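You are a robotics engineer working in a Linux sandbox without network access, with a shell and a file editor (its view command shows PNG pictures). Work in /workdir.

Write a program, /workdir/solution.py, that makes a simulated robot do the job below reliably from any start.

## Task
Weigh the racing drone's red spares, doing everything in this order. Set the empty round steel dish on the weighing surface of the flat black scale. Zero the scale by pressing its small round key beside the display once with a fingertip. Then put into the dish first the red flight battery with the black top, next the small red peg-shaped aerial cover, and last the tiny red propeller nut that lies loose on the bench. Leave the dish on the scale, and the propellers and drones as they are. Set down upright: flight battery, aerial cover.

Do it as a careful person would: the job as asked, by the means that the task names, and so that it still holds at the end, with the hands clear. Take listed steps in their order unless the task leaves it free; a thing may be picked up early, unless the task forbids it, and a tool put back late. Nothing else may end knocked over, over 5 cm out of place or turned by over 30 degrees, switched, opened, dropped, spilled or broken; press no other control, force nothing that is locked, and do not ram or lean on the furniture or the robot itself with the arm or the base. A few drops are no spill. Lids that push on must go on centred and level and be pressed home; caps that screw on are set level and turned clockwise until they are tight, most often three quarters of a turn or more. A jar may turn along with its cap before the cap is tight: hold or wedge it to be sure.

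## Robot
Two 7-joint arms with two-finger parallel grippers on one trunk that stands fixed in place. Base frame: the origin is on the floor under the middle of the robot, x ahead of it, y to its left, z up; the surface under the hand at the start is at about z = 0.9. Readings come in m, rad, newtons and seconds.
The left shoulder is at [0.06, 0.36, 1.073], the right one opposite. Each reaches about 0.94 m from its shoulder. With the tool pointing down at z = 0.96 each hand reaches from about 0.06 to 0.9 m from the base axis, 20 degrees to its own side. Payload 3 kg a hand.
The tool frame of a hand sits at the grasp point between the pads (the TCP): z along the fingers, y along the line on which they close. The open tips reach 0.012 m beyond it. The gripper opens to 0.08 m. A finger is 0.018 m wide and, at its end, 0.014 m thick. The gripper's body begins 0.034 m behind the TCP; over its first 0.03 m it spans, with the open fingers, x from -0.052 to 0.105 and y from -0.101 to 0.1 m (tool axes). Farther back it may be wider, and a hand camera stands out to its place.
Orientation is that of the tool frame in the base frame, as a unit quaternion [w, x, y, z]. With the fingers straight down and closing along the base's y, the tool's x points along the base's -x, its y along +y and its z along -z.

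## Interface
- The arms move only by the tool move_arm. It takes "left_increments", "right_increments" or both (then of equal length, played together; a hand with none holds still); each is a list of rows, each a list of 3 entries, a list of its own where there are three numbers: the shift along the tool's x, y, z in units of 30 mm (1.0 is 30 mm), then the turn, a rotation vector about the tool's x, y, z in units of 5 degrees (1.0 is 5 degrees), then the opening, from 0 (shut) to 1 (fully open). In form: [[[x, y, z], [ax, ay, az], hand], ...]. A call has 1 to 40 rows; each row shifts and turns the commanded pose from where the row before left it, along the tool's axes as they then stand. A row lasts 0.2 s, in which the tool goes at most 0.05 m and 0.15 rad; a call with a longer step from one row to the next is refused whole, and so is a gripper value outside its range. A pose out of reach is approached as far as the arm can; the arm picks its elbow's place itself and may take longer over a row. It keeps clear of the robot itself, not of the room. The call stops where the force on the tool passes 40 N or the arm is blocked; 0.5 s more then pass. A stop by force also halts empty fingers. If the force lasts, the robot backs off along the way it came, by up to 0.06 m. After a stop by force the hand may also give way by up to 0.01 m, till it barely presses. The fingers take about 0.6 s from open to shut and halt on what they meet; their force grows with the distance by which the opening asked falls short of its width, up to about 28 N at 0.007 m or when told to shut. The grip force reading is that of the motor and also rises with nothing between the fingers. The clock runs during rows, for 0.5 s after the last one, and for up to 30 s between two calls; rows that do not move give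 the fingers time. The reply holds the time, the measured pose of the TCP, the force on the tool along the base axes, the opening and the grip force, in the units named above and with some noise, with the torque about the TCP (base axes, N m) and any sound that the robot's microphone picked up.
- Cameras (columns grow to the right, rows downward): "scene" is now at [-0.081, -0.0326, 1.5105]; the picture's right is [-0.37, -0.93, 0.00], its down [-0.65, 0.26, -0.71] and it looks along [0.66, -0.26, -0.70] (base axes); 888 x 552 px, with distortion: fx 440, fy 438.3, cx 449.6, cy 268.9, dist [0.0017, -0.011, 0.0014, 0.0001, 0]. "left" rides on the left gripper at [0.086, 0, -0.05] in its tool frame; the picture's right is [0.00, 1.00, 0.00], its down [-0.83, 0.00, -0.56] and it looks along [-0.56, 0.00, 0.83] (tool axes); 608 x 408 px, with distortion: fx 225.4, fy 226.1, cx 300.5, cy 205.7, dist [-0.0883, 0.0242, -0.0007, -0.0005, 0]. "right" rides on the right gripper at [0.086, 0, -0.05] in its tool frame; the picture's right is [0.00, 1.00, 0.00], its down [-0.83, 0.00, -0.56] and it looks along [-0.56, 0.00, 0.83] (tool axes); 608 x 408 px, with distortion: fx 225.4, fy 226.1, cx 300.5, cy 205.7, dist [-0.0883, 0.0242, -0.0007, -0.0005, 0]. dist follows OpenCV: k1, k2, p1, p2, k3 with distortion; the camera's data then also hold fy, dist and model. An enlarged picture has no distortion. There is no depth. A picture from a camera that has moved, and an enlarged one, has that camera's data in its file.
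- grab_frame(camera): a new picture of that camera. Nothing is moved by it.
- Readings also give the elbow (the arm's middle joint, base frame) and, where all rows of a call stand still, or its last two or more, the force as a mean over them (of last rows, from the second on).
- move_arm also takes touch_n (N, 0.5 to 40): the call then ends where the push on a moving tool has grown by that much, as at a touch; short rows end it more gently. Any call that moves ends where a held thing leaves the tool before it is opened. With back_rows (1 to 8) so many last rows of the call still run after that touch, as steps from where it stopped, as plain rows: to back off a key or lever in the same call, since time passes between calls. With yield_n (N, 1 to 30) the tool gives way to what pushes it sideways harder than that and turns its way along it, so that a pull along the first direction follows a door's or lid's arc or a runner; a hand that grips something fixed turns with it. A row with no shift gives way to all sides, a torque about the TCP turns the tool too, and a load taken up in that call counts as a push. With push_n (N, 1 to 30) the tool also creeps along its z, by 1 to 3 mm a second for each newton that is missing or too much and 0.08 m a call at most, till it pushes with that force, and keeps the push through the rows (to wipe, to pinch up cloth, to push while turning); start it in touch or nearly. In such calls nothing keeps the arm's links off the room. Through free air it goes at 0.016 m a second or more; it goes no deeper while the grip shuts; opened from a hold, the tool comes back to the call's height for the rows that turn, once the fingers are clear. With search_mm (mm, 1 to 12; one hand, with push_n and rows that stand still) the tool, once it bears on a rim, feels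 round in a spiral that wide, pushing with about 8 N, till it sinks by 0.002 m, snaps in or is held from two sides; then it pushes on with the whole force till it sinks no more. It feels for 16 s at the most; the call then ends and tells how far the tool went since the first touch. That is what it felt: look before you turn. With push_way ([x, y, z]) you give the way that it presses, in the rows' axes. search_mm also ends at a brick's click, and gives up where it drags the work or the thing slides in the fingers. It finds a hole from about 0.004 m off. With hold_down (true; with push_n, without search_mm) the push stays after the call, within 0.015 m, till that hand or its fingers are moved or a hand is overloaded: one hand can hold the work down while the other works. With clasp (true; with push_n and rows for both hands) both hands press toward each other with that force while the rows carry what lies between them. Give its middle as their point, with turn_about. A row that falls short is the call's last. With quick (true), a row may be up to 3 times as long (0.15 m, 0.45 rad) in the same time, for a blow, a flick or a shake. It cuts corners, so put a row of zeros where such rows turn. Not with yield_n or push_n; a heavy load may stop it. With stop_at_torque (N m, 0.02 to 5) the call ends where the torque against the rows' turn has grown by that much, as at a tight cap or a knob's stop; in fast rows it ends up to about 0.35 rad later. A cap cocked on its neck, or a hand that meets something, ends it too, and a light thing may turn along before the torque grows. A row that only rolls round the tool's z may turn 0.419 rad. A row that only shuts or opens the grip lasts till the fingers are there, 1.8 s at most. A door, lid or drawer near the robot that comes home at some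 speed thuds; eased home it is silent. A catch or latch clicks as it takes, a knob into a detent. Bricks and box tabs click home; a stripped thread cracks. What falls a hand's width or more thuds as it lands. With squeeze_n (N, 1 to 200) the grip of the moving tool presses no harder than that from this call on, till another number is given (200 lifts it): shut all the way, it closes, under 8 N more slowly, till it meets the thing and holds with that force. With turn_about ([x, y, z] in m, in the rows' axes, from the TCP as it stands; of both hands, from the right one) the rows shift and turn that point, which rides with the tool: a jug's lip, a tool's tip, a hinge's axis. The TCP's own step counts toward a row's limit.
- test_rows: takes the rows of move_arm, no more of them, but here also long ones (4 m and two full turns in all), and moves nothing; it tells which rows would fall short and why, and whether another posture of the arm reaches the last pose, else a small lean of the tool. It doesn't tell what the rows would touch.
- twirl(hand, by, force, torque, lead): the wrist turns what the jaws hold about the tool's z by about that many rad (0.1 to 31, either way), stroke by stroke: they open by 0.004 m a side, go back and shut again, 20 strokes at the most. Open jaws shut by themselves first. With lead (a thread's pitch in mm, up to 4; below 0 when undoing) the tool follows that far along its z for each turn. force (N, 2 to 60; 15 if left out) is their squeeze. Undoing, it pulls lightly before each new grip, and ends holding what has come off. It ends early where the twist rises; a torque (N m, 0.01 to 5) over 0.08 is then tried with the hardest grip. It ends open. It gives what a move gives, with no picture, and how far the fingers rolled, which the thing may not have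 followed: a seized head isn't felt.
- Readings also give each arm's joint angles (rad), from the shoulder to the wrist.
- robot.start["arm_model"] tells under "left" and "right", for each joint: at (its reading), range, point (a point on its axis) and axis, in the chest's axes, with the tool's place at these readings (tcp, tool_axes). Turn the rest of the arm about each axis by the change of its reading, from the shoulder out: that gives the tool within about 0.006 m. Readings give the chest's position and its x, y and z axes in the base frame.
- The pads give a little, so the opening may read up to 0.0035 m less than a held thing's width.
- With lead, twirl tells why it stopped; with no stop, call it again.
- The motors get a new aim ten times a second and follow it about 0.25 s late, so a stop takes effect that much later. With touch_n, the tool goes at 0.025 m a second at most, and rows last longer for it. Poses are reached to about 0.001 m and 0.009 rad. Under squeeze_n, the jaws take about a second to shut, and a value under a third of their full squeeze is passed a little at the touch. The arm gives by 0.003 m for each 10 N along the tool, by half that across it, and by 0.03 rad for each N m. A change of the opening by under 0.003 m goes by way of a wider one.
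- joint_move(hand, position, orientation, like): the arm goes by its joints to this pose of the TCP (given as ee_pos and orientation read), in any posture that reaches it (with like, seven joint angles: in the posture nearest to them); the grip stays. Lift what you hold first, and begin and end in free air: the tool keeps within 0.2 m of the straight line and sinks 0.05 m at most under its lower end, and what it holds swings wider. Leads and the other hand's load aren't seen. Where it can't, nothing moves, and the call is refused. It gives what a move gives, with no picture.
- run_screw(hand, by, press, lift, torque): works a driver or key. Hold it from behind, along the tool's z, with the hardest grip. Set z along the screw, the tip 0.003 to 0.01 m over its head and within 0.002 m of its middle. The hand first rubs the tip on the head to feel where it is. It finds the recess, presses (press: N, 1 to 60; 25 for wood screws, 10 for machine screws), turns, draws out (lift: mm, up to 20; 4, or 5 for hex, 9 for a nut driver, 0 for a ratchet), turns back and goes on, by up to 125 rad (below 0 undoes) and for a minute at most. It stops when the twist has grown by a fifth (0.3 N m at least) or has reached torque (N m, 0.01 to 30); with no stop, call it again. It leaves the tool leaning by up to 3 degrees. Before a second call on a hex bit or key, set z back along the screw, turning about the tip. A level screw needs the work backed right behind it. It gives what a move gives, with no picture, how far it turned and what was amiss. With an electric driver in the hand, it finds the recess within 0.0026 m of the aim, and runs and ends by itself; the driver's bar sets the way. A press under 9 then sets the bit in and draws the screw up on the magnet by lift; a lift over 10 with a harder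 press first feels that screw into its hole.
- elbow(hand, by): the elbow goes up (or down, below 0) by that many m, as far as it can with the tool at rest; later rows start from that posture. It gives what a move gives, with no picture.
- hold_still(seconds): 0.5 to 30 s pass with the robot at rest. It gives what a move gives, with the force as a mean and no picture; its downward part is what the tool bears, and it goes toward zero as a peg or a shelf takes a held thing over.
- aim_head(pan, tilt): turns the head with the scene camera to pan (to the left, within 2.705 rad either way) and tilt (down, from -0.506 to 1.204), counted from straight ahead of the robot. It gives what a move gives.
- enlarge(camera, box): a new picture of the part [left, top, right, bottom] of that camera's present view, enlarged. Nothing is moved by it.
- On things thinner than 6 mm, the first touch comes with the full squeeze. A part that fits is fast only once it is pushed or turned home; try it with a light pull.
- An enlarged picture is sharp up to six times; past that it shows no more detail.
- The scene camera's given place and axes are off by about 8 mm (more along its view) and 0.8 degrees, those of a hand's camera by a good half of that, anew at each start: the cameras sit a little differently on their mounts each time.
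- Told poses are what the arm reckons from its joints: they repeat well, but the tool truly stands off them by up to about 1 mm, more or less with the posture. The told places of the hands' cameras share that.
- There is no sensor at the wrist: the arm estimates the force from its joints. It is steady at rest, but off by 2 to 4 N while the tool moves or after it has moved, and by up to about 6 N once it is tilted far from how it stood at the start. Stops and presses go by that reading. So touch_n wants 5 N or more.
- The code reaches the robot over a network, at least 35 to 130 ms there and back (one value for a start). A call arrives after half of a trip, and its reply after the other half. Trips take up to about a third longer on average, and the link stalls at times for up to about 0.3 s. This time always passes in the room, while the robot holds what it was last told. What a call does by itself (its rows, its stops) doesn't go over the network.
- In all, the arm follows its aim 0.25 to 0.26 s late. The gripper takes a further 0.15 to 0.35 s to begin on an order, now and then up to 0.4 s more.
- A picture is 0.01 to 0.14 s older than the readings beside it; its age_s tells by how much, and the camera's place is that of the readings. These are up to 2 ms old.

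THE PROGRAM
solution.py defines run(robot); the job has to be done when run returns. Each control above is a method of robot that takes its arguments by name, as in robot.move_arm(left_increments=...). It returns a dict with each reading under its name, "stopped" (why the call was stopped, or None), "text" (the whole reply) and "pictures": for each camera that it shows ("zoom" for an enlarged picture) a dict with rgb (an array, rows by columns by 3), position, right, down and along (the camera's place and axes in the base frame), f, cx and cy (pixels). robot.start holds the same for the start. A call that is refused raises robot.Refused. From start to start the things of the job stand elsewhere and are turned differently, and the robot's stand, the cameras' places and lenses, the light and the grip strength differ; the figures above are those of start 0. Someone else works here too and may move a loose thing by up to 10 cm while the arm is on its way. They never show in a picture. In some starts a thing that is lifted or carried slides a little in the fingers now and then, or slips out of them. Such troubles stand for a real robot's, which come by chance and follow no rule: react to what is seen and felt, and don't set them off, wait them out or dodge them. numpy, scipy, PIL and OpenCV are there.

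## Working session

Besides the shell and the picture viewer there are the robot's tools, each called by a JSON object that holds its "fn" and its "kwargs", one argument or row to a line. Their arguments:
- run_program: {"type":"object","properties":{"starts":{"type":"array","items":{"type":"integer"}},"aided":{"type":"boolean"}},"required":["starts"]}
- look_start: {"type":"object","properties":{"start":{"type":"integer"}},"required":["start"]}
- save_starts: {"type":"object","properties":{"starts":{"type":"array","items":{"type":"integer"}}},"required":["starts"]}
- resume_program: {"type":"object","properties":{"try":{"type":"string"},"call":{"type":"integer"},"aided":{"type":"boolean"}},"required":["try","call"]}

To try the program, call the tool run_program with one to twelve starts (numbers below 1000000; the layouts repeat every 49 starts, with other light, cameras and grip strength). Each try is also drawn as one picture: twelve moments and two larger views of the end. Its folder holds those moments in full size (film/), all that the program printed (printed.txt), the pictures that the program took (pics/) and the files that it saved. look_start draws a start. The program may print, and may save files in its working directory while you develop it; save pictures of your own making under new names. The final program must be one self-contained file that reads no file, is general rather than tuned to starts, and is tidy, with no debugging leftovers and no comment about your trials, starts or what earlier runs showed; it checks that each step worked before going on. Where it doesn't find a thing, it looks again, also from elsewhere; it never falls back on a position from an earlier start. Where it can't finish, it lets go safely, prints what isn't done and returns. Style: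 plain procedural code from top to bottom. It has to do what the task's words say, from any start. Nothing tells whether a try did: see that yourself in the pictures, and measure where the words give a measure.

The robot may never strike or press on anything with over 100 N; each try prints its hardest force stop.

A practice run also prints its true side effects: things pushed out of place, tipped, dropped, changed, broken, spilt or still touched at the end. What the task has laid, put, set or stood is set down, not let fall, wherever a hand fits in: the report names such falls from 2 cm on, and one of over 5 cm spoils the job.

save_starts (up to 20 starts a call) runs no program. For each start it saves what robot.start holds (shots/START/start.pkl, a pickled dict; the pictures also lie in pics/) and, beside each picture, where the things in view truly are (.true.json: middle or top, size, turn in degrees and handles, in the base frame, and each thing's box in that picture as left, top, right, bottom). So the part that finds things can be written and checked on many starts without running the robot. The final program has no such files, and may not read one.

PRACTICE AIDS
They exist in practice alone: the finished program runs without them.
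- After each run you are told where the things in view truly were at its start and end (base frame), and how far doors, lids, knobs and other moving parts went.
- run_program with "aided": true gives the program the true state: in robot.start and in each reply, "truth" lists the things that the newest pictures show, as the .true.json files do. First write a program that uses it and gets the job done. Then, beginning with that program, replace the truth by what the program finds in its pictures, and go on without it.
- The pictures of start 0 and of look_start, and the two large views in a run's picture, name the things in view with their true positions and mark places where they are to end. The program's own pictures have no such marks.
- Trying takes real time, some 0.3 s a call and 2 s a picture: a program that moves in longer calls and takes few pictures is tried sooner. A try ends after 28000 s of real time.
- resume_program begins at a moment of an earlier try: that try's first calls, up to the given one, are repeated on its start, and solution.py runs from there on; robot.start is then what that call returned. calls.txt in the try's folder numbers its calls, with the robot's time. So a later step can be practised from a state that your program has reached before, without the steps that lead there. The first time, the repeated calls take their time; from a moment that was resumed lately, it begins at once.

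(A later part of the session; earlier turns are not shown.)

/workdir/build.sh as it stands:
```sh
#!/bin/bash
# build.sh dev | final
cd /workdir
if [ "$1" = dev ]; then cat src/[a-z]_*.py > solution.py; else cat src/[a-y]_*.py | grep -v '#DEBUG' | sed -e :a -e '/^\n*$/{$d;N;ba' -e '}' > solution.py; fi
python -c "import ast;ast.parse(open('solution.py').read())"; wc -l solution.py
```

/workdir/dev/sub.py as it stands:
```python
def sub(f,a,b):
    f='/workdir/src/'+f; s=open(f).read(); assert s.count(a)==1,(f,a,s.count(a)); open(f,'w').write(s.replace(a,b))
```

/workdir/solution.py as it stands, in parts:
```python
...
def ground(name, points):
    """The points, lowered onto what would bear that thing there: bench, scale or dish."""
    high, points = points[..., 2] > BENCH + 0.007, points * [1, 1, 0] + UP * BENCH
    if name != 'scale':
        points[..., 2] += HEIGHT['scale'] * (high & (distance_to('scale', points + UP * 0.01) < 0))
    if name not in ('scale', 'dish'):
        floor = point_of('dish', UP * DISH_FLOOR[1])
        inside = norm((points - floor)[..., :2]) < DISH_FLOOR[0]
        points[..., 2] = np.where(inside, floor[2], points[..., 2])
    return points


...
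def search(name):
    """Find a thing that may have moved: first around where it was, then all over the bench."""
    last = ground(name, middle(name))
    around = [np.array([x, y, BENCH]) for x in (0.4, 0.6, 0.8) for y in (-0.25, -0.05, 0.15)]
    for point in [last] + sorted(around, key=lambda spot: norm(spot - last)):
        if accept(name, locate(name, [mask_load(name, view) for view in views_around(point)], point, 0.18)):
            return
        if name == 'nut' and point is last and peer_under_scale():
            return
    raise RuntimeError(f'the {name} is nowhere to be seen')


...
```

```bash
cd /workdir/dev && grep -l "lowered onto what" ../src/*.py; grep -l "Find a thing that may have moved" ../src/*.py; python - <<'E'
from sub import sub
import glob,os
def anysub(a,b):
    for f in glob.glob('/workdir/src/*.py'):
        if a in open(f).read(): sub(os.path.basename(f),a,b); return
    raise SystemExit('missing '+a)
anysub('''"""The points, lowered onto what would bear that thing there: bench, scale or dish."""''',
    '''"""The points, lowered onto what would bear that thing there: bench, dish or, if they are high enough, scale."""''')
anysub('''"""Find a thing that may have moved: first around where it was, then all over the bench."""''',
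    '''"""Find a thing that may have moved: around where it was, the nut under the scale, then all over the bench."""''')
E
cd /workdir && ./build.sh final && awk 'length>120{print FILENAME": "FNR": "length}' solution.py; cp solution.py tmp/final_059.py; rm -rf tmp/src_059; cp -r src tmp/src_059
```

```text
../src/a_head.py
../src/d_move.py
1620 solution.py
```

{"fn": "run_program", "kwargs": {
  "starts": [1027,1028,1029,1030,1031,1032,1033,1034,1035,1036,1037,1038]
}}

```text
start 1027: the program ran to its end; ended at 434 s after 282 calls; force stops 0; side effects: none; picture: runs/059_start1027/film.png
truly, at the start (base frame, m): steel parts dish middle [0.42, -0.22, 0.921], turned -90.0 degrees; kitchen scale pan top [0.382, 0.06, 0.918], turned 90.0 degrees; kitchen scale tare button middle [0.474, 0.109, 0.919], slid to -0.0 (shut 0.0, open 0.002); flight battery middle [0.575, -0.23, 0.939], turned 69.0 degrees; dish top [0.42, -0.22, 0.914], turned -90.0 degrees; aerial cover middle [0.877, 0.024, 0.914], turned -90.0 degrees; propeller nut middle [0.427, -0.076, 0.903], turned -90.0 degrees; propeller nut middle [0.339, -0.342, 0.993], turned -90.0 degrees; propeller nut middle [0.549, -0.325, 0.993], turned -90.0 degrees; large anticlockwise propeller middle [0.322, -0.353, 0.986], turned -150.0 degrees; large clockwise propeller middle [0.567, -0.333, 0.986], turned -22.0 degrees; survey drone front right motor middle [0.339, -0.342, 0.976], turned to 0.0 degrees (shut 0.0, open 360.0); survey drone front left motor middle [0.549, -0.325, 0.976], turned to 0.0 degrees (shut 0.0, open 360.0); research drone rear right motor middle [0.471, 0.202, 1.054], turned to -0.0 degrees (shut 0.0, open 360.0); survey drone middle [0.461, -0.478,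 1.004], turned -90.0 degrees; propeller nut middle [0.3, 0.283, 1.072], turned -90.0 degrees
truly, at the end (base frame, m): steel parts dish middle [0.381, 0.06, 0.939], turned -73.0 degrees; kitchen scale pan top [0.382, 0.06, 0.918], turned 90.0 degrees; kitchen scale tare button middle [0.474, 0.109, 0.919], slid to -0.0 (shut 0.0, open 0.002); flight battery middle [0.349, 0.075, 0.971], turned 111.0 degrees; dish top [0.381, 0.06, 0.932], turned -73.0 degrees; aerial cover middle [0.412, 0.049, 0.946], turned 69.0 degrees; propeller nut middle [0.389, 0.022, 0.935], turned -120.0 degrees; propeller nut middle [0.43, 0.512, 1.072], turned -90.0 degrees; research drone front left motor middle [0.43, 0.512, 1.054], turned to -0.0 degrees (shut 0.0, open 360.0); usb plug middle [0.348, 0.452, 1.019], turned -122.0 degrees; usb plug middle [0.325, 0.436, 1.017], turned -122.0 degrees; research drone rear left motor middle [0.595, 0.422, 1.054], turned to -0.0 degrees (shut 0.0, open 360.0); propeller nut middle [0.3, 0.283, 1.072], turned -90.0 degrees; usb plug middle [0.312, 0.419, 1.016], turned -122.0 degrees; research drone middle [0.448, 0.357, 1.032], turned -90.0 degrees; research drone front right motor middle [0.3, 0.283, 1.054], turned to -0.0 degrees (shut 0.0, open 360.0)
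truly, parts that move: kitchen scale tare button slides from 0 (shut) to 2 (open) mm: -0 at the start, -0 to 1.5 on the way, -0 at the end; survey drone front right motor turns from 0 (shut) to 360 (open) degrees: 0 at the start, 0 to 0 on the way, 0 at the end; survey drone front left motor turns from 0 (shut) to 360 (open) degrees: 0 at the start, 0 to 0 on the way, 0 at the end; research drone rear right motor turns from 0 (shut) to 360 (open) degrees: -0 at the start, -0 to -0 on the way, -0 at the end; research drone front left motor turns from 0 (shut) to 360 (open) degrees: -0 at the start, -0 to -0 on the way, -0 at the end; research drone rear left motor turns from 0 (shut) to 360 (open) degrees: -0 at the start, -0 to -0 on the way, -0 at the end; research drone front right motor turns from 0 (shut) to 360 (open) degrees: -0 at the start, -0 to -0 on the way, -0 at the end; second research drone front right motor turns from 0 (shut) to 360 (open) degrees: -0 at the start, -0 to -0 on the way, -0 at the end

start 1028: the program ran to its end; ended at 522 s after 296 calls; force stops 0; side effects: none; picture: runs/059_start1028/film.png
truly, at the start (base frame, m): steel parts dish middle [0.42, -0.27, 0.921], turned -90.0 degrees; kitchen scale pan top [0.382, 0.01, 0.918], turned 90.0 degrees; kitchen scale tare button middle [0.474, 0.059, 0.919], slid to -0.0 (shut 0.0, open 0.002); flight battery middle [0.596, -0.253, 0.939], turned 122.0 degrees; dish top [0.42, -0.27, 0.914], turned -90.0 degrees; aerial cover middle [0.877, -0.026, 0.914], turned -90.0 degrees; propeller nut middle [0.427, -0.126, 0.903], turned -90.0 degrees; propeller nut middle [0.471, 0.152, 1.072], turned -90.0 degrees; propeller nut middle [0.549, -0.375, 0.993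], turned -90.0 degrees; large clockwise propeller middle [0.567, -0.383, 0.986], turned -22.0 degrees; research drone rear right motor middle [0.471, 0.152, 1.054], turned to -0.0 degrees (shut 0.0, open 360.0); survey drone front left motor middle [0.549, -0.375, 0.976], turned to 0.0 degrees (shut 0.0, open 360.0); propeller nut middle [0.705, 0.252, 1.07], turned -90.0 degrees; survey drone middle [0.461, -0.528, 1.004], turned -90.0 degrees; second research drone front right motor middle [0.705, 0.252, 1.052], turned to -0.0 degrees (shut 0.0, open 360.0); propeller nut middle [0.339, -0.392, 0.993], turned -90.0 degrees
truly, at the end (base frame, m): steel parts dish middle [0.381, 0.005, 0.939], turned -61.0 degrees; kitchen scale pan top [0.382, 0.01, 0.918], turned 90.0 degrees; kitchen scale tare button middle [0.474, 0.059, 0.919], slid to -0.0 (shut 0.0, open 0.002); flight battery middle [0.354, 0.018, 0.971], turned 159.0 degrees; dish top [0.381, 0.005, 0.932], turned -61.0 degrees; aerial cover middle [0.413, 0.021, 0.946], turned 97.0 degrees; propeller nut middle [0.379, -0.026, 0.936], turned 150.0 degrees; propeller nut middle [0.43, 0.462, 1.072], turned -90.0 degrees; research drone front left motor middle [0.43, 0.462, 1.054], turned to -0.0 degrees (shut 0.0, open 360.0); usb plug middle [0.348, 0.402, 1.019], turned -122.0 degrees; usb cable middle [0.366, 0.423, 1.004]; usb plug middle [0.325, 0.386, 1.017], turned -122.0 degrees; research drone rear left motor middle [0.595, 0.372, 1.054], turned to -0.0 degrees (shut 0.0, open 360.0); usb plug middle [0.312, 0.369, 1.016], turned -122.0 degrees; propeller nut middle [0.339, -0.392, 0.993], turned -90.0 degrees; usb cable middle [0.309, 0.409, 0.997]
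truly, parts that move: kitchen scale tare button slides from 0 (shut) to 2 (open) mm: -0 at the start, -0 to 1.5 on the way, -0 at the end; research drone rear right motor turns from 0 (shut) to 360 (open) degrees: -0 at the start, -0 to -0 on the way, -0 at the end; survey drone front left motor turns from 0 (shut) to 360 (open) degrees: 0 at the start, 0 to 0 on the way, 0 at the end; second research drone front right motor turns from 0 (shut) to 360 (open) degrees: -0 at the start, -0 to -0 on the way, -0 at the end; research drone front left motor turns from 0 (shut) to 360 (open) degrees: -0 at the start, -0 to -0 on the way, -0 at the end; research drone rear left motor turns from 0 (shut) to 360 (open) degrees: -0 at the start, -0 to -0 on the way, -0 at the end; research drone front right motor turns from 0 (shut) to 360 (open) degrees: -0 at the start, -0 to -0 on the way, -0 at the end; far racing drone front left motor turns from 0 (shut) to 360 (open) degrees: -0 at the start, -0 to -0 on the way, -0 at the end
The nut slipped from the fingers.

start 1029: the program ran to its end; ended at 351 s after 205 calls; force stops 0; side effects: none; picture: runs/059_start1029/film.png
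truly, at the start (base frame, m): steel parts dish middle [0.37, -0.27, 0.921], turned -90.0 degrees; kitchen scale pan top [0.332, 0.01, 0.918], turned 90.0 degrees; kitchen scale tare button middle [0.424, 0.059, 0.919], slid to -0.0 (shut 0.0, open 0.002); flight battery middle [0.543, -0.266, 0.939], turned -139.0 degrees; dish top [0.37, -0.27, 0.914], turned -90.0 degrees; aerial cover middle [0.827, -0.026, 0.914], turned -90.0 degrees; propeller nut middle [0.377, -0.126, 0.903], turned -90.0 degrees; propeller nut middle [0.499, -0.375, 0.993], turned -90.0 degrees; propeller nut middle [0.421, 0.152, 1.072], turned -90.0 degrees; large clockwise propeller middle [0.517, -0.383, 0.986], turned -22.0 degrees; survey drone front left motor middle [0.499, -0.375, 0.976], turned to 0.0 degrees (shut 0.0, open 360.0); research drone rear right motor middle [0.421, 0.152, 1.054], turned to -0.0 degrees (shut 0.0, open 360.0); propeller nut middle [0.813, -0.258, 0.936], turned -90.0 degrees; propeller nut middle [0.637, -0.209, 0.936], turned -90.0 degrees; far racing drone rear right motor middle [0.813, -0.258, 0.919], turned to -0.0 degrees (shut 0.0, open 360.0); far racing drone front right motor middle [0.637, -0.209, 0.919], turned to -0.0 degrees (shut 0.0, open 360.0)
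truly, at the end (base frame, m): steel parts dish middle [0.332, 0.014, 0.939], turned -59.0 degrees; kitchen scale pan top [0.332, 0.01, 0.918], turned 90.0 degrees; kitchen scale tare button middle [0.424, 0.059, 0.919], slid to -0.0 (shut 0.0, open 0.002); flight battery middle [0.313, 0.038, 0.971], turned -91.0 degrees; dish top [0.332, 0.014, 0.932], turned -59.0 degrees; aerial cover middle [0.366, 0.025, 0.946], turned 139.0 degrees; propeller nut middle [0.331, -0.023, 0.935], turned -81.0 degrees; propeller nut middle [0.38, 0.462, 1.072], turned -90.0 degrees; research drone front left motor middle [0.38, 0.462, 1.054], turned to -0.0 degrees (shut 0.0, open 360.0); propeller nut middle [0.545, 0.372, 1.072], turned -90.0 degrees; research drone rear left motor middle [0.545, 0.372, 1.054], turned to 0.0 degrees (shut 0.0, open 360.0); usb plug middle [0.298, 0.402, 1.019], turned -122.0 degrees; usb cable middle [0.316, 0.423, 1.004]; usb plug middle [0.275, 0.386, 1.017], turned -122.0 degrees; propeller nut middle [0.499, -0.375, 0.993], turned -90.0 degrees; research drone middle [0.398, 0.307, 1.032], turned -90.0 degrees
truly, parts that move: kitchen scale tare button slides from 0 (shut) to 2 (open) mm: -0 at the start, -0 to 1.5 on the way, -0 at the end; survey drone front left motor turns from 0 (shut) to 360 (open) degrees: 0 at the start, 0 to 0 on the way, 0 at the end; research drone rear right motor turns from 0 (shut) to 360 (open) degrees: -0 at the start, -0 to -0 on the way, -0 at the end; far racing drone rear right motor turns from 0 (shut) to 360 (open) degrees: -0 at the start, -0 to -0 on the way, -0 at the end; far racing drone front right motor turns from 0 (shut) to 360 (open) degrees: -0 at the start, -0 to -0 on the way, -0 at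 the end; research drone rear left motor turns from 0 (shut) to 360 (open) degrees: 0 at the start, 0 to 0 on the way, 0 at the end; research drone front left motor turns from 0 (shut) to 360 (open) degrees: -0 at the start, -0 to -0 on the way, -0 at the end; research drone front right motor turns from 0 (shut) to 360 (open) degrees: -0 at the start, -0 to -0 on the way, -0 at the end

start 1030: the program ran to its end; ended at 373 s after 244 calls; force stops 0; side effects: none; picture: runs/059_start1030/film.png
truly, at the start (base frame, m): steel parts dish middle [0.383, -0.182, 0.921], turned -178.0 degrees; kitchen scale pan top [0.382, 0.06, 0.918], turned 90.0 degrees; kitchen scale tare button middle [0.474, 0.109, 0.919], slid to -0.0 (shut 0.0, open 0.002); flight battery middle [0.605, -0.189, 0.939], turned 28.0 degrees; dish top [0.383, -0.182, 0.914], turned -178.0 degrees; aerial cover middle [0.877, 0.024, 0.914], turned -90.0 degrees; propeller nut middle [0.427, -0.076, 0.903], turned -90.0 degrees; propeller nut middle [0.471, 0.202, 1.072], turned -90.0 degrees; research drone rear right motor middle [0.471, 0.202, 1.054], turned to -0.0 degrees (shut 0.0, open 360.0); propeller nut middle [0.549, -0.325, 0.993], turned -90.0 degrees; propeller nut middle [0.705, 0.302, 1.07], turned -90.0 degrees; large clockwise propeller middle [0.567, -0.333, 0.986], turned -22.0 degrees; propeller nut middle [0.339, -0.342, 0.993], turned -90.0 degrees; second research drone front right motor middle [0.705, 0.302, 1.052], turned to -0.0 degrees (shut 0.0, open 360.0); medium anticlockwise propeller middle [0.633, 0.064, 0.904], turned -105.0 degrees; large anticlockwise propeller middle [0.322, -0.353, 0.986], turned -150.0 degrees
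truly, at the end (base frame, m): steel parts dish middle [0.384, 0.064, 0.939], turned -126.0 degrees; kitchen scale pan top [0.382, 0.06, 0.918], turned 90.0 degrees; kitchen scale tare button middle [0.474, 0.109, 0.919], slid to -0.0 (shut 0.0, open 0.002); flight battery middle [0.359, 0.088, 0.971], turned 69.0 degrees; dish top [0.384, 0.064, 0.932], turned -126.0 degrees; aerial cover middle [0.419, 0.058, 0.946], turned -10.0 degrees; propeller nut middle [0.384, 0.028, 0.935], turned -112.0 degrees; propeller nut middle [0.43, 0.512, 1.072], turned -90.0 degrees; research drone front left motor middle [0.43, 0.512, 1.054], turned to -0.0 degrees (shut 0.0, open 360.0); propeller nut middle [0.595, 0.422, 1.072], turned -90.0 degrees; usb plug middle [0.348, 0.452, 1.019], turned -122.0 degrees; usb plug middle [0.325, 0.436, 1.017], turned -122.0 degrees; research drone rear left motor middle [0.595, 0.422, 1.054], turned to -0.0 degrees (shut 0.0, open 360.0); propeller nut middle [0.3, 0.283, 1.072], turned -90.0 degrees; usb plug middle [0.312, 0.419, 1.016], turned -122.0 degrees; research drone middle [0.448, 0.357, 1.032], turned -90.0 degrees
truly, parts that move: kitchen scale tare button slides from 0 (shut) to 2 (open) mm: -0 at the start, -0 to 1.5 on the way, -0 at the end; research drone rear right motor turns from 0 (shut) to 360 (open) degrees: -0 at the start, -0 to -0 on the way, -0 at the end; second research drone front right motor turns from 0 (shut) to 360 (open) degrees: -0 at the start, -0 to -0 on the way, -0 at the end; survey drone front left motor turns from 0 (shut) to 360 (open) degrees: 0 at the start, 0 to 0 on the way, 0 at the end; survey drone front right motor turns from 0 (shut) to 360 (open) degrees: 0 at the start, 0 to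 0 on the way, 0 at the end; research drone front left motor turns from 0 (shut) to 360 (open) degrees: -0 at the start, -0 to -0 on the way, -0 at the end; research drone front right motor turns from 0 (shut) to 360 (open) degrees: -0 at the start, -0 to -0 on the way, -0 at the end; research drone rear left motor turns from 0 (shut) to 360 (open) degrees: -0 at the start, -0 to -0 on the way, -0 at the end

start 1031: the program ran to its end; ended at 343 s after 209 calls; force stops 0; side effects: none; picture: runs/059_start1031/film.png
truly, at the start (base frame, m): steel parts dish middle [0.37, -0.22, 0.921], turned -90.0 degrees; kitchen scale pan top [0.332, 0.06, 0.918], turned 90.0 degrees; kitchen scale tare button middle [0.424, 0.109, 0.919], slid to -0.0 (shut 0.0, open 0.002); flight battery middle [0.533, -0.246, 0.939], turned -40.0 degrees; dish top [0.37, -0.22, 0.914], turned -90.0 degrees; aerial cover middle [0.827, 0.024, 0.914], turned -90.0 degrees; propeller nut middle [0.377, -0.076, 0.903], turned -90.0 degrees; propeller nut middle [0.499, -0.325, 0.993], turned -90.0 degrees; large clockwise propeller middle [0.517, -0.333, 0.986], turned -22.0 degrees; propeller nut middle [0.655, 0.302, 1.07], turned -90.0 degrees; survey drone front left motor middle [0.499, -0.325, 0.976], turned to 0.0 degrees (shut 0.0, open 360.0); propeller nut middle [0.422, 0.201, 1.072], turned -90.0 degrees; second research drone front right motor middle [0.655, 0.302, 1.052], turned to -0.0 degrees (shut 0.0, open 360.0); research drone rear right motor middle [0.422, 0.201, 1.054], turned to -0.0 degrees (shut 0.0, open 360.0); propeller nut middle [0.688, 0.021, 0.936], turned -90.0 degrees; propeller nut middle [0.813, -0.208, 0.936], turned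 -90.0 degrees
truly, at the end (base frame, m): steel parts dish middle [0.332, 0.062, 0.939], turned -57.0 degrees; kitchen scale pan top [0.332, 0.06, 0.918], turned 90.0 degrees; kitchen scale tare button middle [0.424, 0.109, 0.919], slid to -0.0 (shut 0.0, open 0.002); flight battery middle [0.307, 0.091, 0.971], turned 4.0 degrees; dish top [0.332, 0.062, 0.932], turned -57.0 degrees; aerial cover middle [0.362, 0.073, 0.946], turned 110.0 degrees; propeller nut middle [0.329, 0.026, 0.935], turned -168.0 degrees; propeller nut middle [0.381, 0.512, 1.072], turned -90.0 degrees; research drone front left motor middle [0.381, 0.512, 1.054], turned to 0.0 degrees (shut 0.0, open 360.0); propeller nut middle [0.545, 0.422, 1.072], turned -90.0 degrees; research drone rear left motor middle [0.545, 0.422, 1.054], turned to 0.0 degrees (shut 0.0, open 360.0); usb plug middle [0.298, 0.452, 1.019], turned -122.0 degrees; research drone middle [0.399, 0.357, 1.032], turned -90.0 degrees; usb cable middle [0.316, 0.473, 1.004]; usb plug middle [0.276, 0.436, 1.017], turned -122.0 degrees; propeller nut middle [0.251, 0.283, 1.072], turned -90.0 degrees
truly, parts that move: kitchen scale tare button slides from 0 (shut) to 2 (open) mm: -0 at the start, -0 to 1.4 on the way, -0 at the end; survey drone front left motor turns from 0 (shut) to 360 (open) degrees: 0 at the start, 0 to 0 on the way, 0 at the end; second research drone front right motor turns from 0 (shut) to 360 (open) degrees: -0 at the start, -0 to -0 on the way, -0 at the end; research drone rear right motor turns from 0 (shut) to 360 (open) degrees: -0 at the start, -0 to -0 on the way, -0 at the end; research drone front left motor turns from 0 (shut) to 360 (open) degrees: 0 at the start, 0 to 0 on the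 way, 0 at the end; research drone rear left motor turns from 0 (shut) to 360 (open) degrees: 0 at the start, 0 to 0 on the way, 0 at the end; research drone front right motor turns from 0 (shut) to 360 (open) degrees: -0 at the start, -0 to -0 on the way, -0 at the end; far racing drone front left motor turns from 0 (shut) to 360 (open) degrees: -0 at the start, -0 to -0 on the way, -0 at the end

start 1032: the program ran to its end; ended at 420 s after 258 calls; force stops 0; side effects: none; picture: runs/059_start1032/film.png
truly, at the start (base frame, m): steel parts dish middle [0.419, -0.131, 0.921], turned 171.0 degrees; kitchen scale pan top [0.432, 0.11, 0.918], turned 90.0 degrees; kitchen scale tare button middle [0.524, 0.158, 0.919], slid to -0.0 (shut 0.0, open 0.002); flight battery middle [0.653, -0.2, 0.939], turned 148.0 degrees; dish top [0.419, -0.131, 0.914], turned 171.0 degrees; aerial cover middle [0.927, 0.073, 0.914], turned -90.0 degrees; propeller nut middle [0.477, -0.026, 0.903], turned -90.0 degrees; propeller nut middle [0.521, 0.251, 1.072], turned -90.0 degrees; research drone rear right motor middle [0.521, 0.251, 1.054], turned to -0.0 degrees (shut 0.0, open 360.0); propeller nut middle [0.35, 0.333, 1.072], turned -90.0 degrees; research drone front right motor middle [0.35, 0.333, 1.054], turned to -0.0 degrees (shut 0.0, open 360.0); research drone middle [0.499, 0.407, 1.032], turned -90.0 degrees; propeller nut middle [0.755, 0.352, 1.07], turned -90.0 degrees; propeller nut middle [0.598, -0.275, 0.993], turned -90.0 degrees; large clockwise propeller middle [0.616, -0.283, 0.986], turned -22.0 degrees; second research drone front right motor middle [0.755, 0.352, 1.052], turned to -0.0 degrees (shut 0.0, open 360.0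)
truly, at the end (base frame, m): steel parts dish middle [0.43, 0.108, 0.939], turned 179.0 degrees; kitchen scale pan top [0.432, 0.11, 0.918], turned 90.0 degrees; kitchen scale tare button middle [0.524, 0.158, 0.919], slid to -0.0 (shut 0.0, open 0.002); flight battery middle [0.402, 0.12, 0.971], turned -174.0 degrees; dish top [0.43, 0.108, 0.932], turned 179.0 degrees; aerial cover middle [0.463, 0.099, 0.946], turned -168.0 degrees; propeller nut middle [0.43, 0.071, 0.935], turned -101.0 degrees; propeller nut middle [0.48, 0.562, 1.072], turned -90.0 degrees; propeller nut middle [0.35, 0.333, 1.072], turned -90.0 degrees; research drone front left motor middle [0.48, 0.562, 1.054], turned to -0.0 degrees (shut 0.0, open 360.0); research drone front right motor middle [0.35, 0.333, 1.054], turned to -0.0 degrees (shut 0.0, open 360.0); usb plug middle [0.398, 0.502, 1.019], turned -122.0 degrees; usb plug middle [0.375, 0.486, 1.017], turned -122.0 degrees; usb plug middle [0.362, 0.469, 1.016], turned -122.0 degrees; usb cable middle [0.337, 0.445, 1.006]; research drone middle [0.499, 0.407, 1.032], turned -90.0 degrees
truly, parts that move: kitchen scale tare button slides from 0 (shut) to 2 (open) mm: -0 at the start, -0 to 1.5 on the way, -0 at the end; research drone rear right motor turns from 0 (shut) to 360 (open) degrees: -0 at the start, -0 to -0 on the way, -0 at the end; research drone front right motor turns from 0 (shut) to 360 (open) degrees: -0 at the start, -0 to -0 on the way, -0 at the end; second research drone front right motor turns from 0 (shut) to 360 (open) degrees: -0 at the start, -0 to -0 on the way, -0 at the end; survey drone front left motor turns from 0 (shut) to 360 (open) degrees: 0 at the start, 0 to 0 on the way, 0 at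 the end; research drone front left motor turns from 0 (shut) to 360 (open) degrees: -0 at the start, -0 to -0 on the way, -0 at the end; research drone rear left motor turns from 0 (shut) to 360 (open) degrees: -0 at the start, -0 to -0 on the way, -0 at the end; far racing drone front left motor turns from 0 (shut) to 360 (open) degrees: -0 at the start, -0 to -0 on the way, -0 at the end

start 1033: the simulator could not run this start; take another

start 1034: the simulator could not run this start; take another

start 1035: the program ran to its end; ended at 382 s after 243 calls; force stops 0; side effects: none; picture: runs/059_start1035/film.png
truly, at the start (base frame, m): steel parts dish middle [0.42, -0.27, 0.921], turned -90.0 degrees; kitchen scale pan top [0.382, 0.01, 0.918], turned 90.0 degrees; kitchen scale tare button middle [0.474, 0.059, 0.919], slid to -0.0 (shut 0.0, open 0.002); flight battery middle [0.621, -0.276, 0.939], turned 132.0 degrees; dish top [0.42, -0.27, 0.914], turned -90.0 degrees; aerial cover middle [0.877, -0.026, 0.914], turned -90.0 degrees; propeller nut middle [0.434, -0.16, 0.903], turned 150.0 degrees; propeller nut middle [0.471, 0.152, 1.072], turned -90.0 degrees; research drone rear right motor middle [0.471, 0.152, 1.054], turned to -0.0 degrees (shut 0.0, open 360.0); propeller nut middle [0.705, 0.252, 1.07], turned -90.0 degrees; propeller nut middle [0.339, -0.392, 0.993], turned -90.0 degrees; large anticlockwise propeller middle [0.322, -0.403, 0.986], turned -150.0 degrees; propeller nut middle [0.549, -0.375, 0.993], turned -90.0 degrees; second research drone front right motor middle [0.705, 0.252, 1.052], turned to -0.0 degrees (shut 0.0, open 360.0); large clockwise propeller middle [0.567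, -0.383, 0.986], turned -22.0 degrees; survey drone front right motor middle [0.339, -0.392, 0.976], turned to 0.0 degrees (shut 0.0, open 360.0)
truly, at the end (base frame, m): steel parts dish middle [0.382, 0.011, 0.939], turned -52.0 degrees; kitchen scale pan top [0.382, 0.01, 0.918], turned 90.0 degrees; kitchen scale tare button middle [0.474, 0.059, 0.919], slid to -0.0 (shut 0.0, open 0.002); flight battery middle [0.359, 0.031, 0.971], turned -179.0 degrees; dish top [0.382, 0.011, 0.932], turned -52.0 degrees; aerial cover middle [0.411, 0.033, 0.946], turned 110.0 degrees; propeller nut middle [0.37, -0.023, 0.935], turned 123.0 degrees; propeller nut middle [0.43, 0.462, 1.072], turned -90.0 degrees; research drone front left motor middle [0.43, 0.462, 1.054], turned to -0.0 degrees (shut 0.0, open 360.0); usb plug middle [0.348, 0.402, 1.019], turned -122.0 degrees; usb cable middle [0.366, 0.423, 1.004]; usb plug middle [0.325, 0.386, 1.017], turned -122.0 degrees; usb plug middle [0.312, 0.369, 1.016], turned -122.0 degrees; propeller nut middle [0.339, -0.392, 0.993], turned -90.0 degrees; usb cable middle [0.309, 0.409, 0.997]; large anticlockwise propeller middle [0.322, -0.403, 0.986], turned -150.0 degrees
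truly, parts that move: kitchen scale tare button slides from 0 (shut) to 2 (open) mm: -0 at the start, -0 to 1.5 on the way, -0 at the end; research drone rear right motor turns from 0 (shut) to 360 (open) degrees: -0 at the start, -0 to -0 on the way, -0 at the end; second research drone front right motor turns from 0 (shut) to 360 (open) degrees: -0 at the start, -0 to -0 on the way, -0 at the end; survey drone front right motor turns from 0 (shut) to 360 (open) degrees: 0 at the start, 0 to 0 on the way, 0 at the end; survey drone front left motor turns from 0 (shut) to 360 (open) degrees: 0 at the start, 0 to 0 on the way, 0 at the end; research drone front left motor turns from 0 (shut) to 360 (open) degrees: -0 at the start, -0 to -0 on the way, -0 at the end; research drone rear left motor turns from 0 (shut) to 360 (open) degrees: -0 at the start, -0 to -0 on the way, -0 at the end; research drone front right motor turns from 0 (shut) to 360 (open) degrees: -0 at the start, -0 to -0 on the way, -0 at the end

start 1036: the simulator could not run this start; take another

start 1037: the program ran to its end; ended at 443 s after 276 calls; force stops 0; side effects: none; picture: runs/059_start1037/film.png
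truly, at the start (base frame, m): steel parts dish middle [0.42, -0.27, 0.921], turned -90.0 degrees; kitchen scale pan top [0.382, 0.01, 0.918], turned 90.0 degrees; kitchen scale tare button middle [0.474, 0.059, 0.919], slid to -0.0 (shut 0.0, open 0.002); flight battery middle [0.563, -0.283, 0.939], turned 116.0 degrees; dish top [0.42, -0.27, 0.914], turned -90.0 degrees; aerial cover middle [0.877, -0.026, 0.914], turned -90.0 degrees; propeller nut middle [0.427, -0.126, 0.903], turned -90.0 degrees; propeller nut middle [0.471, 0.152, 1.072], turned -90.0 degrees; research drone rear right motor middle [0.471, 0.152, 1.054], turned to -0.0 degrees (shut 0.0, open 360.0); propeller nut middle [0.549, -0.375, 0.993], turned -90.0 degrees; large clockwise propeller middle [0.567, -0.383, 0.986], turned -22.0 degrees; survey drone front left motor middle [0.549, -0.375, 0.976], turned to 0.0 degrees (shut 0.0, open 360.0); survey drone middle [0.461, -0.528, 1.004], turned -90.0 degrees; propeller nut middle [0.3, 0.233, 1.072], turned -90.0 degrees; propeller nut middle [0.339, -0.392, 0.993], turned -90.0 degrees; large anticlockwise propeller middle [0.322, -0.403, 0.986], turned -150.0 degrees
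truly, at the end (base frame, m): steel parts dish middle [0.385, 0.012, 0.939], turned -60.0 degrees; kitchen scale pan top [0.382, 0.01, 0.918], turned 90.0 degrees; kitchen scale tare button middle [0.474, 0.059, 0.919], slid to -0.0 (shut 0.0, open 0.002); flight battery middle [0.359, 0.031, 0.971], turned 160.0 degrees; dish top [0.385, 0.012, 0.932], turned -60.0 degrees; aerial cover middle [0.401, -0.019, 0.946], turned -94.0 degrees; propeller nut middle [0.417, 0.023, 0.935], turned -38.0 degrees; propeller nut middle [0.43, 0.462, 1.072], turned -90.0 degrees; research drone front left motor middle [0.43, 0.462, 1.054], turned to -0.0 degrees (shut 0.0, open 360.0); propeller nut middle [0.595, 0.372, 1.072], turned -90.0 degrees; usb plug middle [0.348, 0.402, 1.019], turned -122.0 degrees; usb plug middle [0.325, 0.386, 1.017], turned -122.0 degrees; research drone rear left motor middle [0.595, 0.372, 1.054], turned to -0.0 degrees (shut 0.0, open 360.0); usb plug middle [0.312, 0.369, 1.016], turned -122.0 degrees; usb cable middle [0.309, 0.409, 0.997]; propeller nut middle [0.339, -0.392, 0.993], turned -90.0 degrees
truly, parts that move: kitchen scale tare button slides from 0 (shut) to 2 (open) mm: -0 at the start, -0 to 1.6 on the way, -0 at the end; research drone rear right motor turns from 0 (shut) to 360 (open) degrees: -0 at the start, -0 to -0 on the way, -0 at the end; survey drone front left motor turns from 0 (shut) to 360 (open) degrees: 0 at the start, 0 to 0 on the way, 0 at the end; research drone front left motor turns from 0 (shut) to 360 (open) degrees: -0 at the start, -0 to -0 on the way, -0 at the end; survey drone front right motor turns from 0 (shut) to 360 (open) degrees: 0 at the start, 0 to 0 on the way, 0 at the end; research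 drone rear left motor turns from 0 (shut) to 360 (open) degrees: -0 at the start, -0 to -0 on the way, -0 at the end; research drone front right motor turns from 0 (shut) to 360 (open) degrees: -0 at the start, -0 to -0 on the way, -0 at the end; second research drone front right motor turns from 0 (shut) to 360 (open) degrees: -0 at the start, -0 to -0 on the way, -0 at the end

start 1038: the program ran to its end; ended at 353 s after 230 calls; force stops 0; side effects: none; picture: runs/059_start1038/film.png
truly, at the start (base frame, m): steel parts dish middle [0.42, -0.22, 0.921], turned -90.0 degrees; kitchen scale pan top [0.382, 0.06, 0.918], turned 90.0 degrees; kitchen scale tare button middle [0.474, 0.109, 0.919], slid to -0.0 (shut 0.0, open 0.002); flight battery middle [0.555, -0.222, 0.939], turned 21.0 degrees; dish top [0.42, -0.22, 0.914], turned -90.0 degrees; aerial cover middle [0.877, 0.024, 0.914], turned -90.0 degrees; propeller nut middle [0.427, -0.076, 0.903], turned -90.0 degrees; propeller nut middle [0.471, 0.202, 1.072], turned -90.0 degrees; research drone rear right motor middle [0.471, 0.202, 1.054], turned to -0.0 degrees (shut 0.0, open 360.0); propeller nut middle [0.339, -0.342, 0.993], turned -90.0 degrees; large anticlockwise propeller middle [0.322, -0.353, 0.986], turned -150.0 degrees; survey drone front right motor middle [0.339, -0.342, 0.976], turned to 0.0 degrees (shut 0.0, open 360.0); propeller nut middle [0.549, -0.325, 0.993], turned -90.0 degrees; large clockwise propeller middle [0.567, -0.333, 0.986], turned -22.0 degrees; survey drone front left motor middle [0.549, -0.325, 0.976], turned to 0.0 degrees (shut 0.0, open 360.0); survey drone middle [0.461, -0.478, 1.004], turned -90.0 degrees
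truly, at the end (base frame, m): steel parts dish middle [0.384, 0.063, 0.939], turned -63.0 degrees; kitchen scale pan top [0.382, 0.06, 0.918], turned 90.0 degrees; kitchen scale tare button middle [0.474, 0.109, 0.919], slid to -0.0 (shut 0.0, open 0.002); flight battery middle [0.357, 0.085, 0.971], turned 60.0 degrees; dish top [0.384, 0.063, 0.932], turned -63.0 degrees; aerial cover middle [0.415, 0.046, 0.946], turned 21.0 degrees; propeller nut middle [0.373, 0.028, 0.935], turned -179.0 degrees; propeller nut middle [0.43, 0.512, 1.072], turned -90.0 degrees; research drone front left motor middle [0.43, 0.512, 1.054], turned to -0.0 degrees (shut 0.0, open 360.0); propeller nut middle [0.595, 0.422, 1.072], turned -90.0 degrees; usb plug middle [0.348, 0.452, 1.019], turned -122.0 degrees; research drone rear left motor middle [0.595, 0.422, 1.054], turned to -0.0 degrees (shut 0.0, open 360.0); usb plug middle [0.325, 0.436, 1.017], turned -122.0 degrees; propeller nut middle [0.3, 0.283, 1.072], turned -90.0 degrees; usb plug middle [0.312, 0.419, 1.016], turned -122.0 degrees; research drone middle [0.448, 0.357, 1.032], turned -90.0 degrees
truly, parts that move: kitchen scale tare button slides from 0 (shut) to 2 (open) mm: -0 at the start, -0 to 1.6 on the way, -0 at the end; research drone rear right motor turns from 0 (shut) to 360 (open) degrees: -0 at the start, -0 to -0 on the way, -0 at the end; survey drone front right motor turns from 0 (shut) to 360 (open) degrees: 0 at the start, 0 to 0 on the way, 0 at the end; survey drone front left motor turns from 0 (shut) to 360 (open) degrees: 0 at the start, 0 to 0 on the way, 0 at the end; research drone front left motor turns from 0 (shut) to 360 (open) degrees: -0 at the start, -0 to -0 on the way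, -0 at the end; research drone rear left motor turns from 0 (shut) to 360 (open) degrees: -0 at the start, -0 to -0 on the way, -0 at the end; research drone front right motor turns from 0 (shut) to 360 (open) degrees: -0 at the start, -0 to -0 on the way, -0 at the end; second research drone front right motor turns from 0 (shut) to 360 (open) degrees: -0 at the start, -0 to -0 on the way, -0 at the end
```

{"fn": "run_program", "kwargs": {
  "starts": [1090,1093,1103,1039,1040,1042,1043,1045,1046,1047,1068,1070]
}}

```text
start 1090: the program ran to its end; ended at 426 s after 271 calls; force stops 0; side effects: none; picture: runs/060_start1090/film.png
truly, at the start (base frame, m): steel parts dish middle [0.47, -0.22, 0.921], turned -90.0 degrees; kitchen scale pan top [0.432, 0.06, 0.918], turned 90.0 degrees; kitchen scale tare button middle [0.524, 0.109, 0.919], slid to -0.0 (shut 0.0, open 0.002); flight battery middle [0.598, -0.185, 0.939], turned -156.0 degrees; dish top [0.47, -0.22, 0.914], turned -90.0 degrees; aerial cover middle [0.927, 0.024, 0.914], turned -90.0 degrees; propeller nut middle [0.477, -0.076, 0.903], turned -90.0 degrees; propeller nut middle [0.521, 0.202, 1.072], turned -90.0 degrees; research drone rear right motor middle [0.521, 0.202, 1.054], turned to -0.0 degrees (shut 0.0, open 360.0); propeller nut middle [0.389, -0.342, 0.993], turned -90.0 degrees; large anticlockwise propeller middle [0.372, -0.353, 0.986], turned -150.0 degrees; survey drone front right motor middle [0.389, -0.342, 0.976], turned to 0.0 degrees (shut 0.0, open 360.0); propeller nut middle [0.599, -0.325, 0.993], turned -90.0 degrees; large clockwise propeller middle [0.617, -0.333, 0.986], turned -22.0 degrees; survey drone front left motor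 middle [0.599, -0.325, 0.976], turned to 0.0 degrees (shut 0.0, open 360.0); survey drone middle [0.511, -0.478, 1.004], turned -90.0 degrees
truly, at the end (base frame, m): steel parts dish middle [0.433, 0.058, 0.939], turned -51.0 degrees; kitchen scale pan top [0.432, 0.06, 0.918], turned 90.0 degrees; kitchen scale tare button middle [0.524, 0.109, 0.919], slid to -0.0 (shut 0.0, open 0.002); flight battery middle [0.413, 0.079, 0.971], turned -119.0 degrees; dish top [0.433, 0.058, 0.932], turned -51.0 degrees; aerial cover middle [0.468, 0.068, 0.946], turned 6.0 degrees; propeller nut middle [0.425, 0.024, 0.935], turned 179.0 degrees; propeller nut middle [0.48, 0.512, 1.072], turned -90.0 degrees; research drone front left motor middle [0.48, 0.512, 1.054], turned to -0.0 degrees (shut 0.0, open 360.0); usb plug middle [0.398, 0.452, 1.019], turned -122.0 degrees; propeller nut middle [0.35, 0.283, 1.072], turned -90.0 degrees; usb plug middle [0.375, 0.436, 1.017], turned -122.0 degrees; usb plug middle [0.362, 0.419, 1.016], turned -122.0 degrees; research drone front right motor middle [0.35, 0.283, 1.054], turned to -0.0 degrees (shut 0.0, open 360.0); usb cable middle [0.359, 0.459, 0.997]; usb cable middle [0.337, 0.395, 1.006]
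truly, parts that move: kitchen scale tare button slides from 0 (shut) to 2 (open) mm: -0 at the start, -0 to 1.4 on the way, -0 at the end; research drone rear right motor turns from 0 (shut) to 360 (open) degrees: -0 at the start, -0 to -0 on the way, -0 at the end; survey drone front right motor turns from 0 (shut) to 360 (open) degrees: 0 at the start, 0 to 0 on the way, 0 at the end; survey drone front left motor turns from 0 (shut) to 360 (open) degrees: 0 at the start, 0 to 0 on the way, 0 at the end; research drone front left motor turns from 0 (shut) to 360 (open) degrees: -0 at the start, -0 to -0 on the way, -0 at the end; research drone front right motor turns from 0 (shut) to 360 (open) degrees: -0 at the start, -0 to -0 on the way, -0 at the end; research drone rear left motor turns from 0 (shut) to 360 (open) degrees: -0 at the start, -0 to -0 on the way, -0 at the end; second research drone front right motor turns from 0 (shut) to 360 (open) degrees: -0 at the start, -0 to -0 on the way, -0 at the end

start 1093: the program ran to its end; ended at 407 s after 257 calls; force stops 0; side effects: none; picture: runs/060_start1093/film.png
truly, at the start (base frame, m): steel parts dish middle [0.47, -0.22, 0.921], turned -90.0 degrees; kitchen scale pan top [0.432, 0.06, 0.918], turned 90.0 degrees; kitchen scale tare button middle [0.524, 0.109, 0.919], slid to -0.0 (shut 0.0, open 0.002); flight battery middle [0.616, -0.175, 0.939], turned -89.0 degrees; dish top [0.47, -0.22, 0.914], turned -90.0 degrees; aerial cover middle [0.927, 0.024, 0.914], turned -90.0 degrees; propeller nut middle [0.477, -0.076, 0.903], turned -90.0 degrees; propeller nut middle [0.521, 0.202, 1.072], turned -90.0 degrees; research drone rear right motor middle [0.521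, 0.202, 1.054], turned to -0.0 degrees (shut 0.0, open 360.0); propeller nut middle [0.755, 0.302, 1.07], turned -90.0 degrees; second research drone front right motor middle [0.755, 0.302, 1.052], turned to -0.0 degrees (shut 0.0, open 360.0); propeller nut middle [0.599, -0.325, 0.993], turned -90.0 degrees; propeller nut middle [0.389, -0.342, 0.993], turned -90.0 degrees; large clockwise propeller middle [0.617, -0.333, 0.986], turned -22.0 degrees; large anticlockwise propeller middle [0.372, -0.353, 0.986], turned -150.0 degrees; propeller nut middle [0.645, 0.422, 1.072], turned -90.0 degrees
truly, at the end (base frame, m): steel parts dish middle [0.435, 0.062, 0.939], turned -64.0 degrees; kitchen scale pan top [0.432, 0.06, 0.918], turned 90.0 degrees; kitchen scale tare button middle [0.524, 0.109, 0.919], slid to -0.0 (shut 0.0, open 0.002); flight battery middle [0.415, 0.086, 0.971], turned -59.0 degrees; dish top [0.435, 0.062, 0.932], turned -64.0 degrees; aerial cover middle [0.471, 0.073, 0.946], turned 31.0 degrees; propeller nut middle [0.425, 0.025, 0.935], turned -113.0 degrees; propeller nut middle [0.48, 0.512, 1.072], turned -90.0 degrees; research drone front left motor middle [0.48, 0.512, 1.054], turned to -0.0 degrees (shut 0.0, open 360.0); usb plug middle [0.398, 0.452, 1.019], turned -122.0 degrees; propeller nut middle [0.35, 0.283, 1.072], turned -90.0 degrees; usb plug middle [0.375, 0.436, 1.017], turned -122.0 degrees; usb plug middle [0.362, 0.419, 1.016], turned -122.0 degrees; research drone front right motor middle [0.35, 0.283, 1.054], turned to -0.0 degrees (shut 0.0, open 360.0); usb cable middle [0.359, 0.459, 0.997]; usb cable middle [0.337, 0.395, 1.006]
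truly, parts that move: kitchen scale tare button slides from 0 (shut) to 2 (open) mm: -0 at the start, -0 to 1.5 on the way, -0 at the end; research drone rear right motor turns from 0 (shut) to 360 (open) degrees: -0 at the start, -0 to -0 on the way, -0 at the end; second research drone front right motor turns from 0 (shut) to 360 (open) degrees: -0 at the start, -0 to -0 on the way, -0 at the end; survey drone front left motor turns from 0 (shut) to 360 (open) degrees: 0 at the start, 0 to 0 on the way, 0 at the end; survey drone front right motor turns from 0 (shut) to 360 (open) degrees: 0 at the start, 0 to 0 on the way, 0 at the end; research drone front left motor turns from 0 (shut) to 360 (open) degrees: -0 at the start, -0 to -0 on the way, -0 at the end; research drone front right motor turns from 0 (shut) to 360 (open) degrees: -0 at the start, -0 to -0 on the way, -0 at the end; research drone rear left motor turns from 0 (shut) to 360 (open) degrees: -0 at the start, -0 to -0 on the way, -0 at the end

start 1103: the program ran to its end; ended at 544 s after 348 calls; force stops 0; side effects: none; picture: runs/060_start1103/film.png
truly, at the start (base frame, m): steel parts dish middle [0.47, -0.22, 0.921], turned -90.0 degrees; kitchen scale pan top [0.432, 0.06, 0.918], turned 90.0 degrees; kitchen scale tare button middle [0.524, 0.109, 0.919], slid to -0.0 (shut 0.0, open 0.002); flight battery middle [0.647, -0.245, 0.939], turned -5.0 degrees; dish top [0.47, -0.22, 0.914], turned -90.0 degrees; aerial cover middle [0.927, 0.024, 0.914], turned -90.0 degrees; propeller nut middle [0.477, -0.076, 0.903], turned -90.0 degrees; propeller nut middle [0.389, -0.342, 0.993], turned -90.0 degrees; large anticlockwise propeller middle [0.372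, -0.353, 0.986], turned -150.0 degrees; survey drone front right motor middle [0.389, -0.342, 0.976], turned to 0.0 degrees (shut 0.0, open 360.0); propeller nut middle [0.521, 0.202, 1.072], turned -90.0 degrees; research drone rear right motor middle [0.521, 0.202, 1.054], turned to -0.0 degrees (shut 0.0, open 360.0); propeller nut middle [0.599, -0.325, 0.993], turned -90.0 degrees; large clockwise propeller middle [0.617, -0.333, 0.986], turned -22.0 degrees; survey drone front left motor middle [0.599, -0.325, 0.976], turned to 0.0 degrees (shut 0.0, open 360.0); survey drone middle [0.511, -0.478, 1.004], turned -90.0 degrees
truly, at the end (base frame, m): steel parts dish middle [0.435, 0.061, 0.939], turned -26.0 degrees; kitchen scale pan top [0.432, 0.06, 0.918], turned 90.0 degrees; kitchen scale tare button middle [0.524, 0.109, 0.919], slid to -0.0 (shut 0.0, open 0.002); flight battery middle [0.412, 0.082, 0.971], turned 111.0 degrees; dish top [0.435, 0.061, 0.932], turned -26.0 degrees; aerial cover middle [0.472, 0.052, 0.946], turned -19.0 degrees; propeller nut middle [0.437, 0.025, 0.935], turned -104.0 degrees; propeller nut middle [0.481, 0.512, 1.072], turned -90.0 degrees; research drone front left motor middle [0.481, 0.512, 1.054], turned to -0.0 degrees (shut 0.0, open 360.0); usb plug middle [0.398, 0.452, 1.019], turned -122.0 degrees; propeller nut middle [0.35, 0.283, 1.072], turned -79.0 degrees; usb plug middle [0.375, 0.436, 1.017], turned -122.0 degrees; usb plug middle [0.362, 0.42, 1.016], turned -122.0 degrees; research drone front right motor middle [0.35, 0.283, 1.054], turned to 10.8 degrees (shut 0.0, open 360.0); usb cable middle [0.337, 0.396, 1.006]; usb cable middle [0.359, 0.46, 0.997]
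truly, parts that move: kitchen scale tare button slides from 0 (shut) to 2 (open) mm: -0 at the start, -0 to 1.4 on the way, -0 at the end; survey drone front right motor turns from 0 (shut) to 360 (open) degrees: 0 at the start, 0 to 0 on the way, 0 at the end; research drone rear right motor turns from 0 (shut) to 360 (open) degrees: -0 at the start, -0 to -0 on the way, -0 at the end; survey drone front left motor turns from 0 (shut) to 360 (open) degrees: 0 at the start, 0 to 0 on the way, 0 at the end; research drone front right motor turns from 0 (shut) to 360 (open) degrees: -0 at the start, -0 to 10.8 on the way, 10.8 at the end; research drone rear left motor turns from 0 (shut) to 360 (open) degrees: -0 at the start, -0 to -0 on the way, -0 at the end; research drone front left motor turns from 0 (shut) to 360 (open) degrees: -0 at the start, -0 to -0 on the way, -0 at the end; second research drone front right motor turns from 0 (shut) to 360 (open) degrees: -0 at the start, -0 to -0 on the way, -0 at the end
The battery slipped from the fingers.
The battery slipped from the fingers.

start 1039: the program ran to its end; ended at 341 s after 225 calls; force stops 0; side effects: none; picture: runs/060_start1039/film.png
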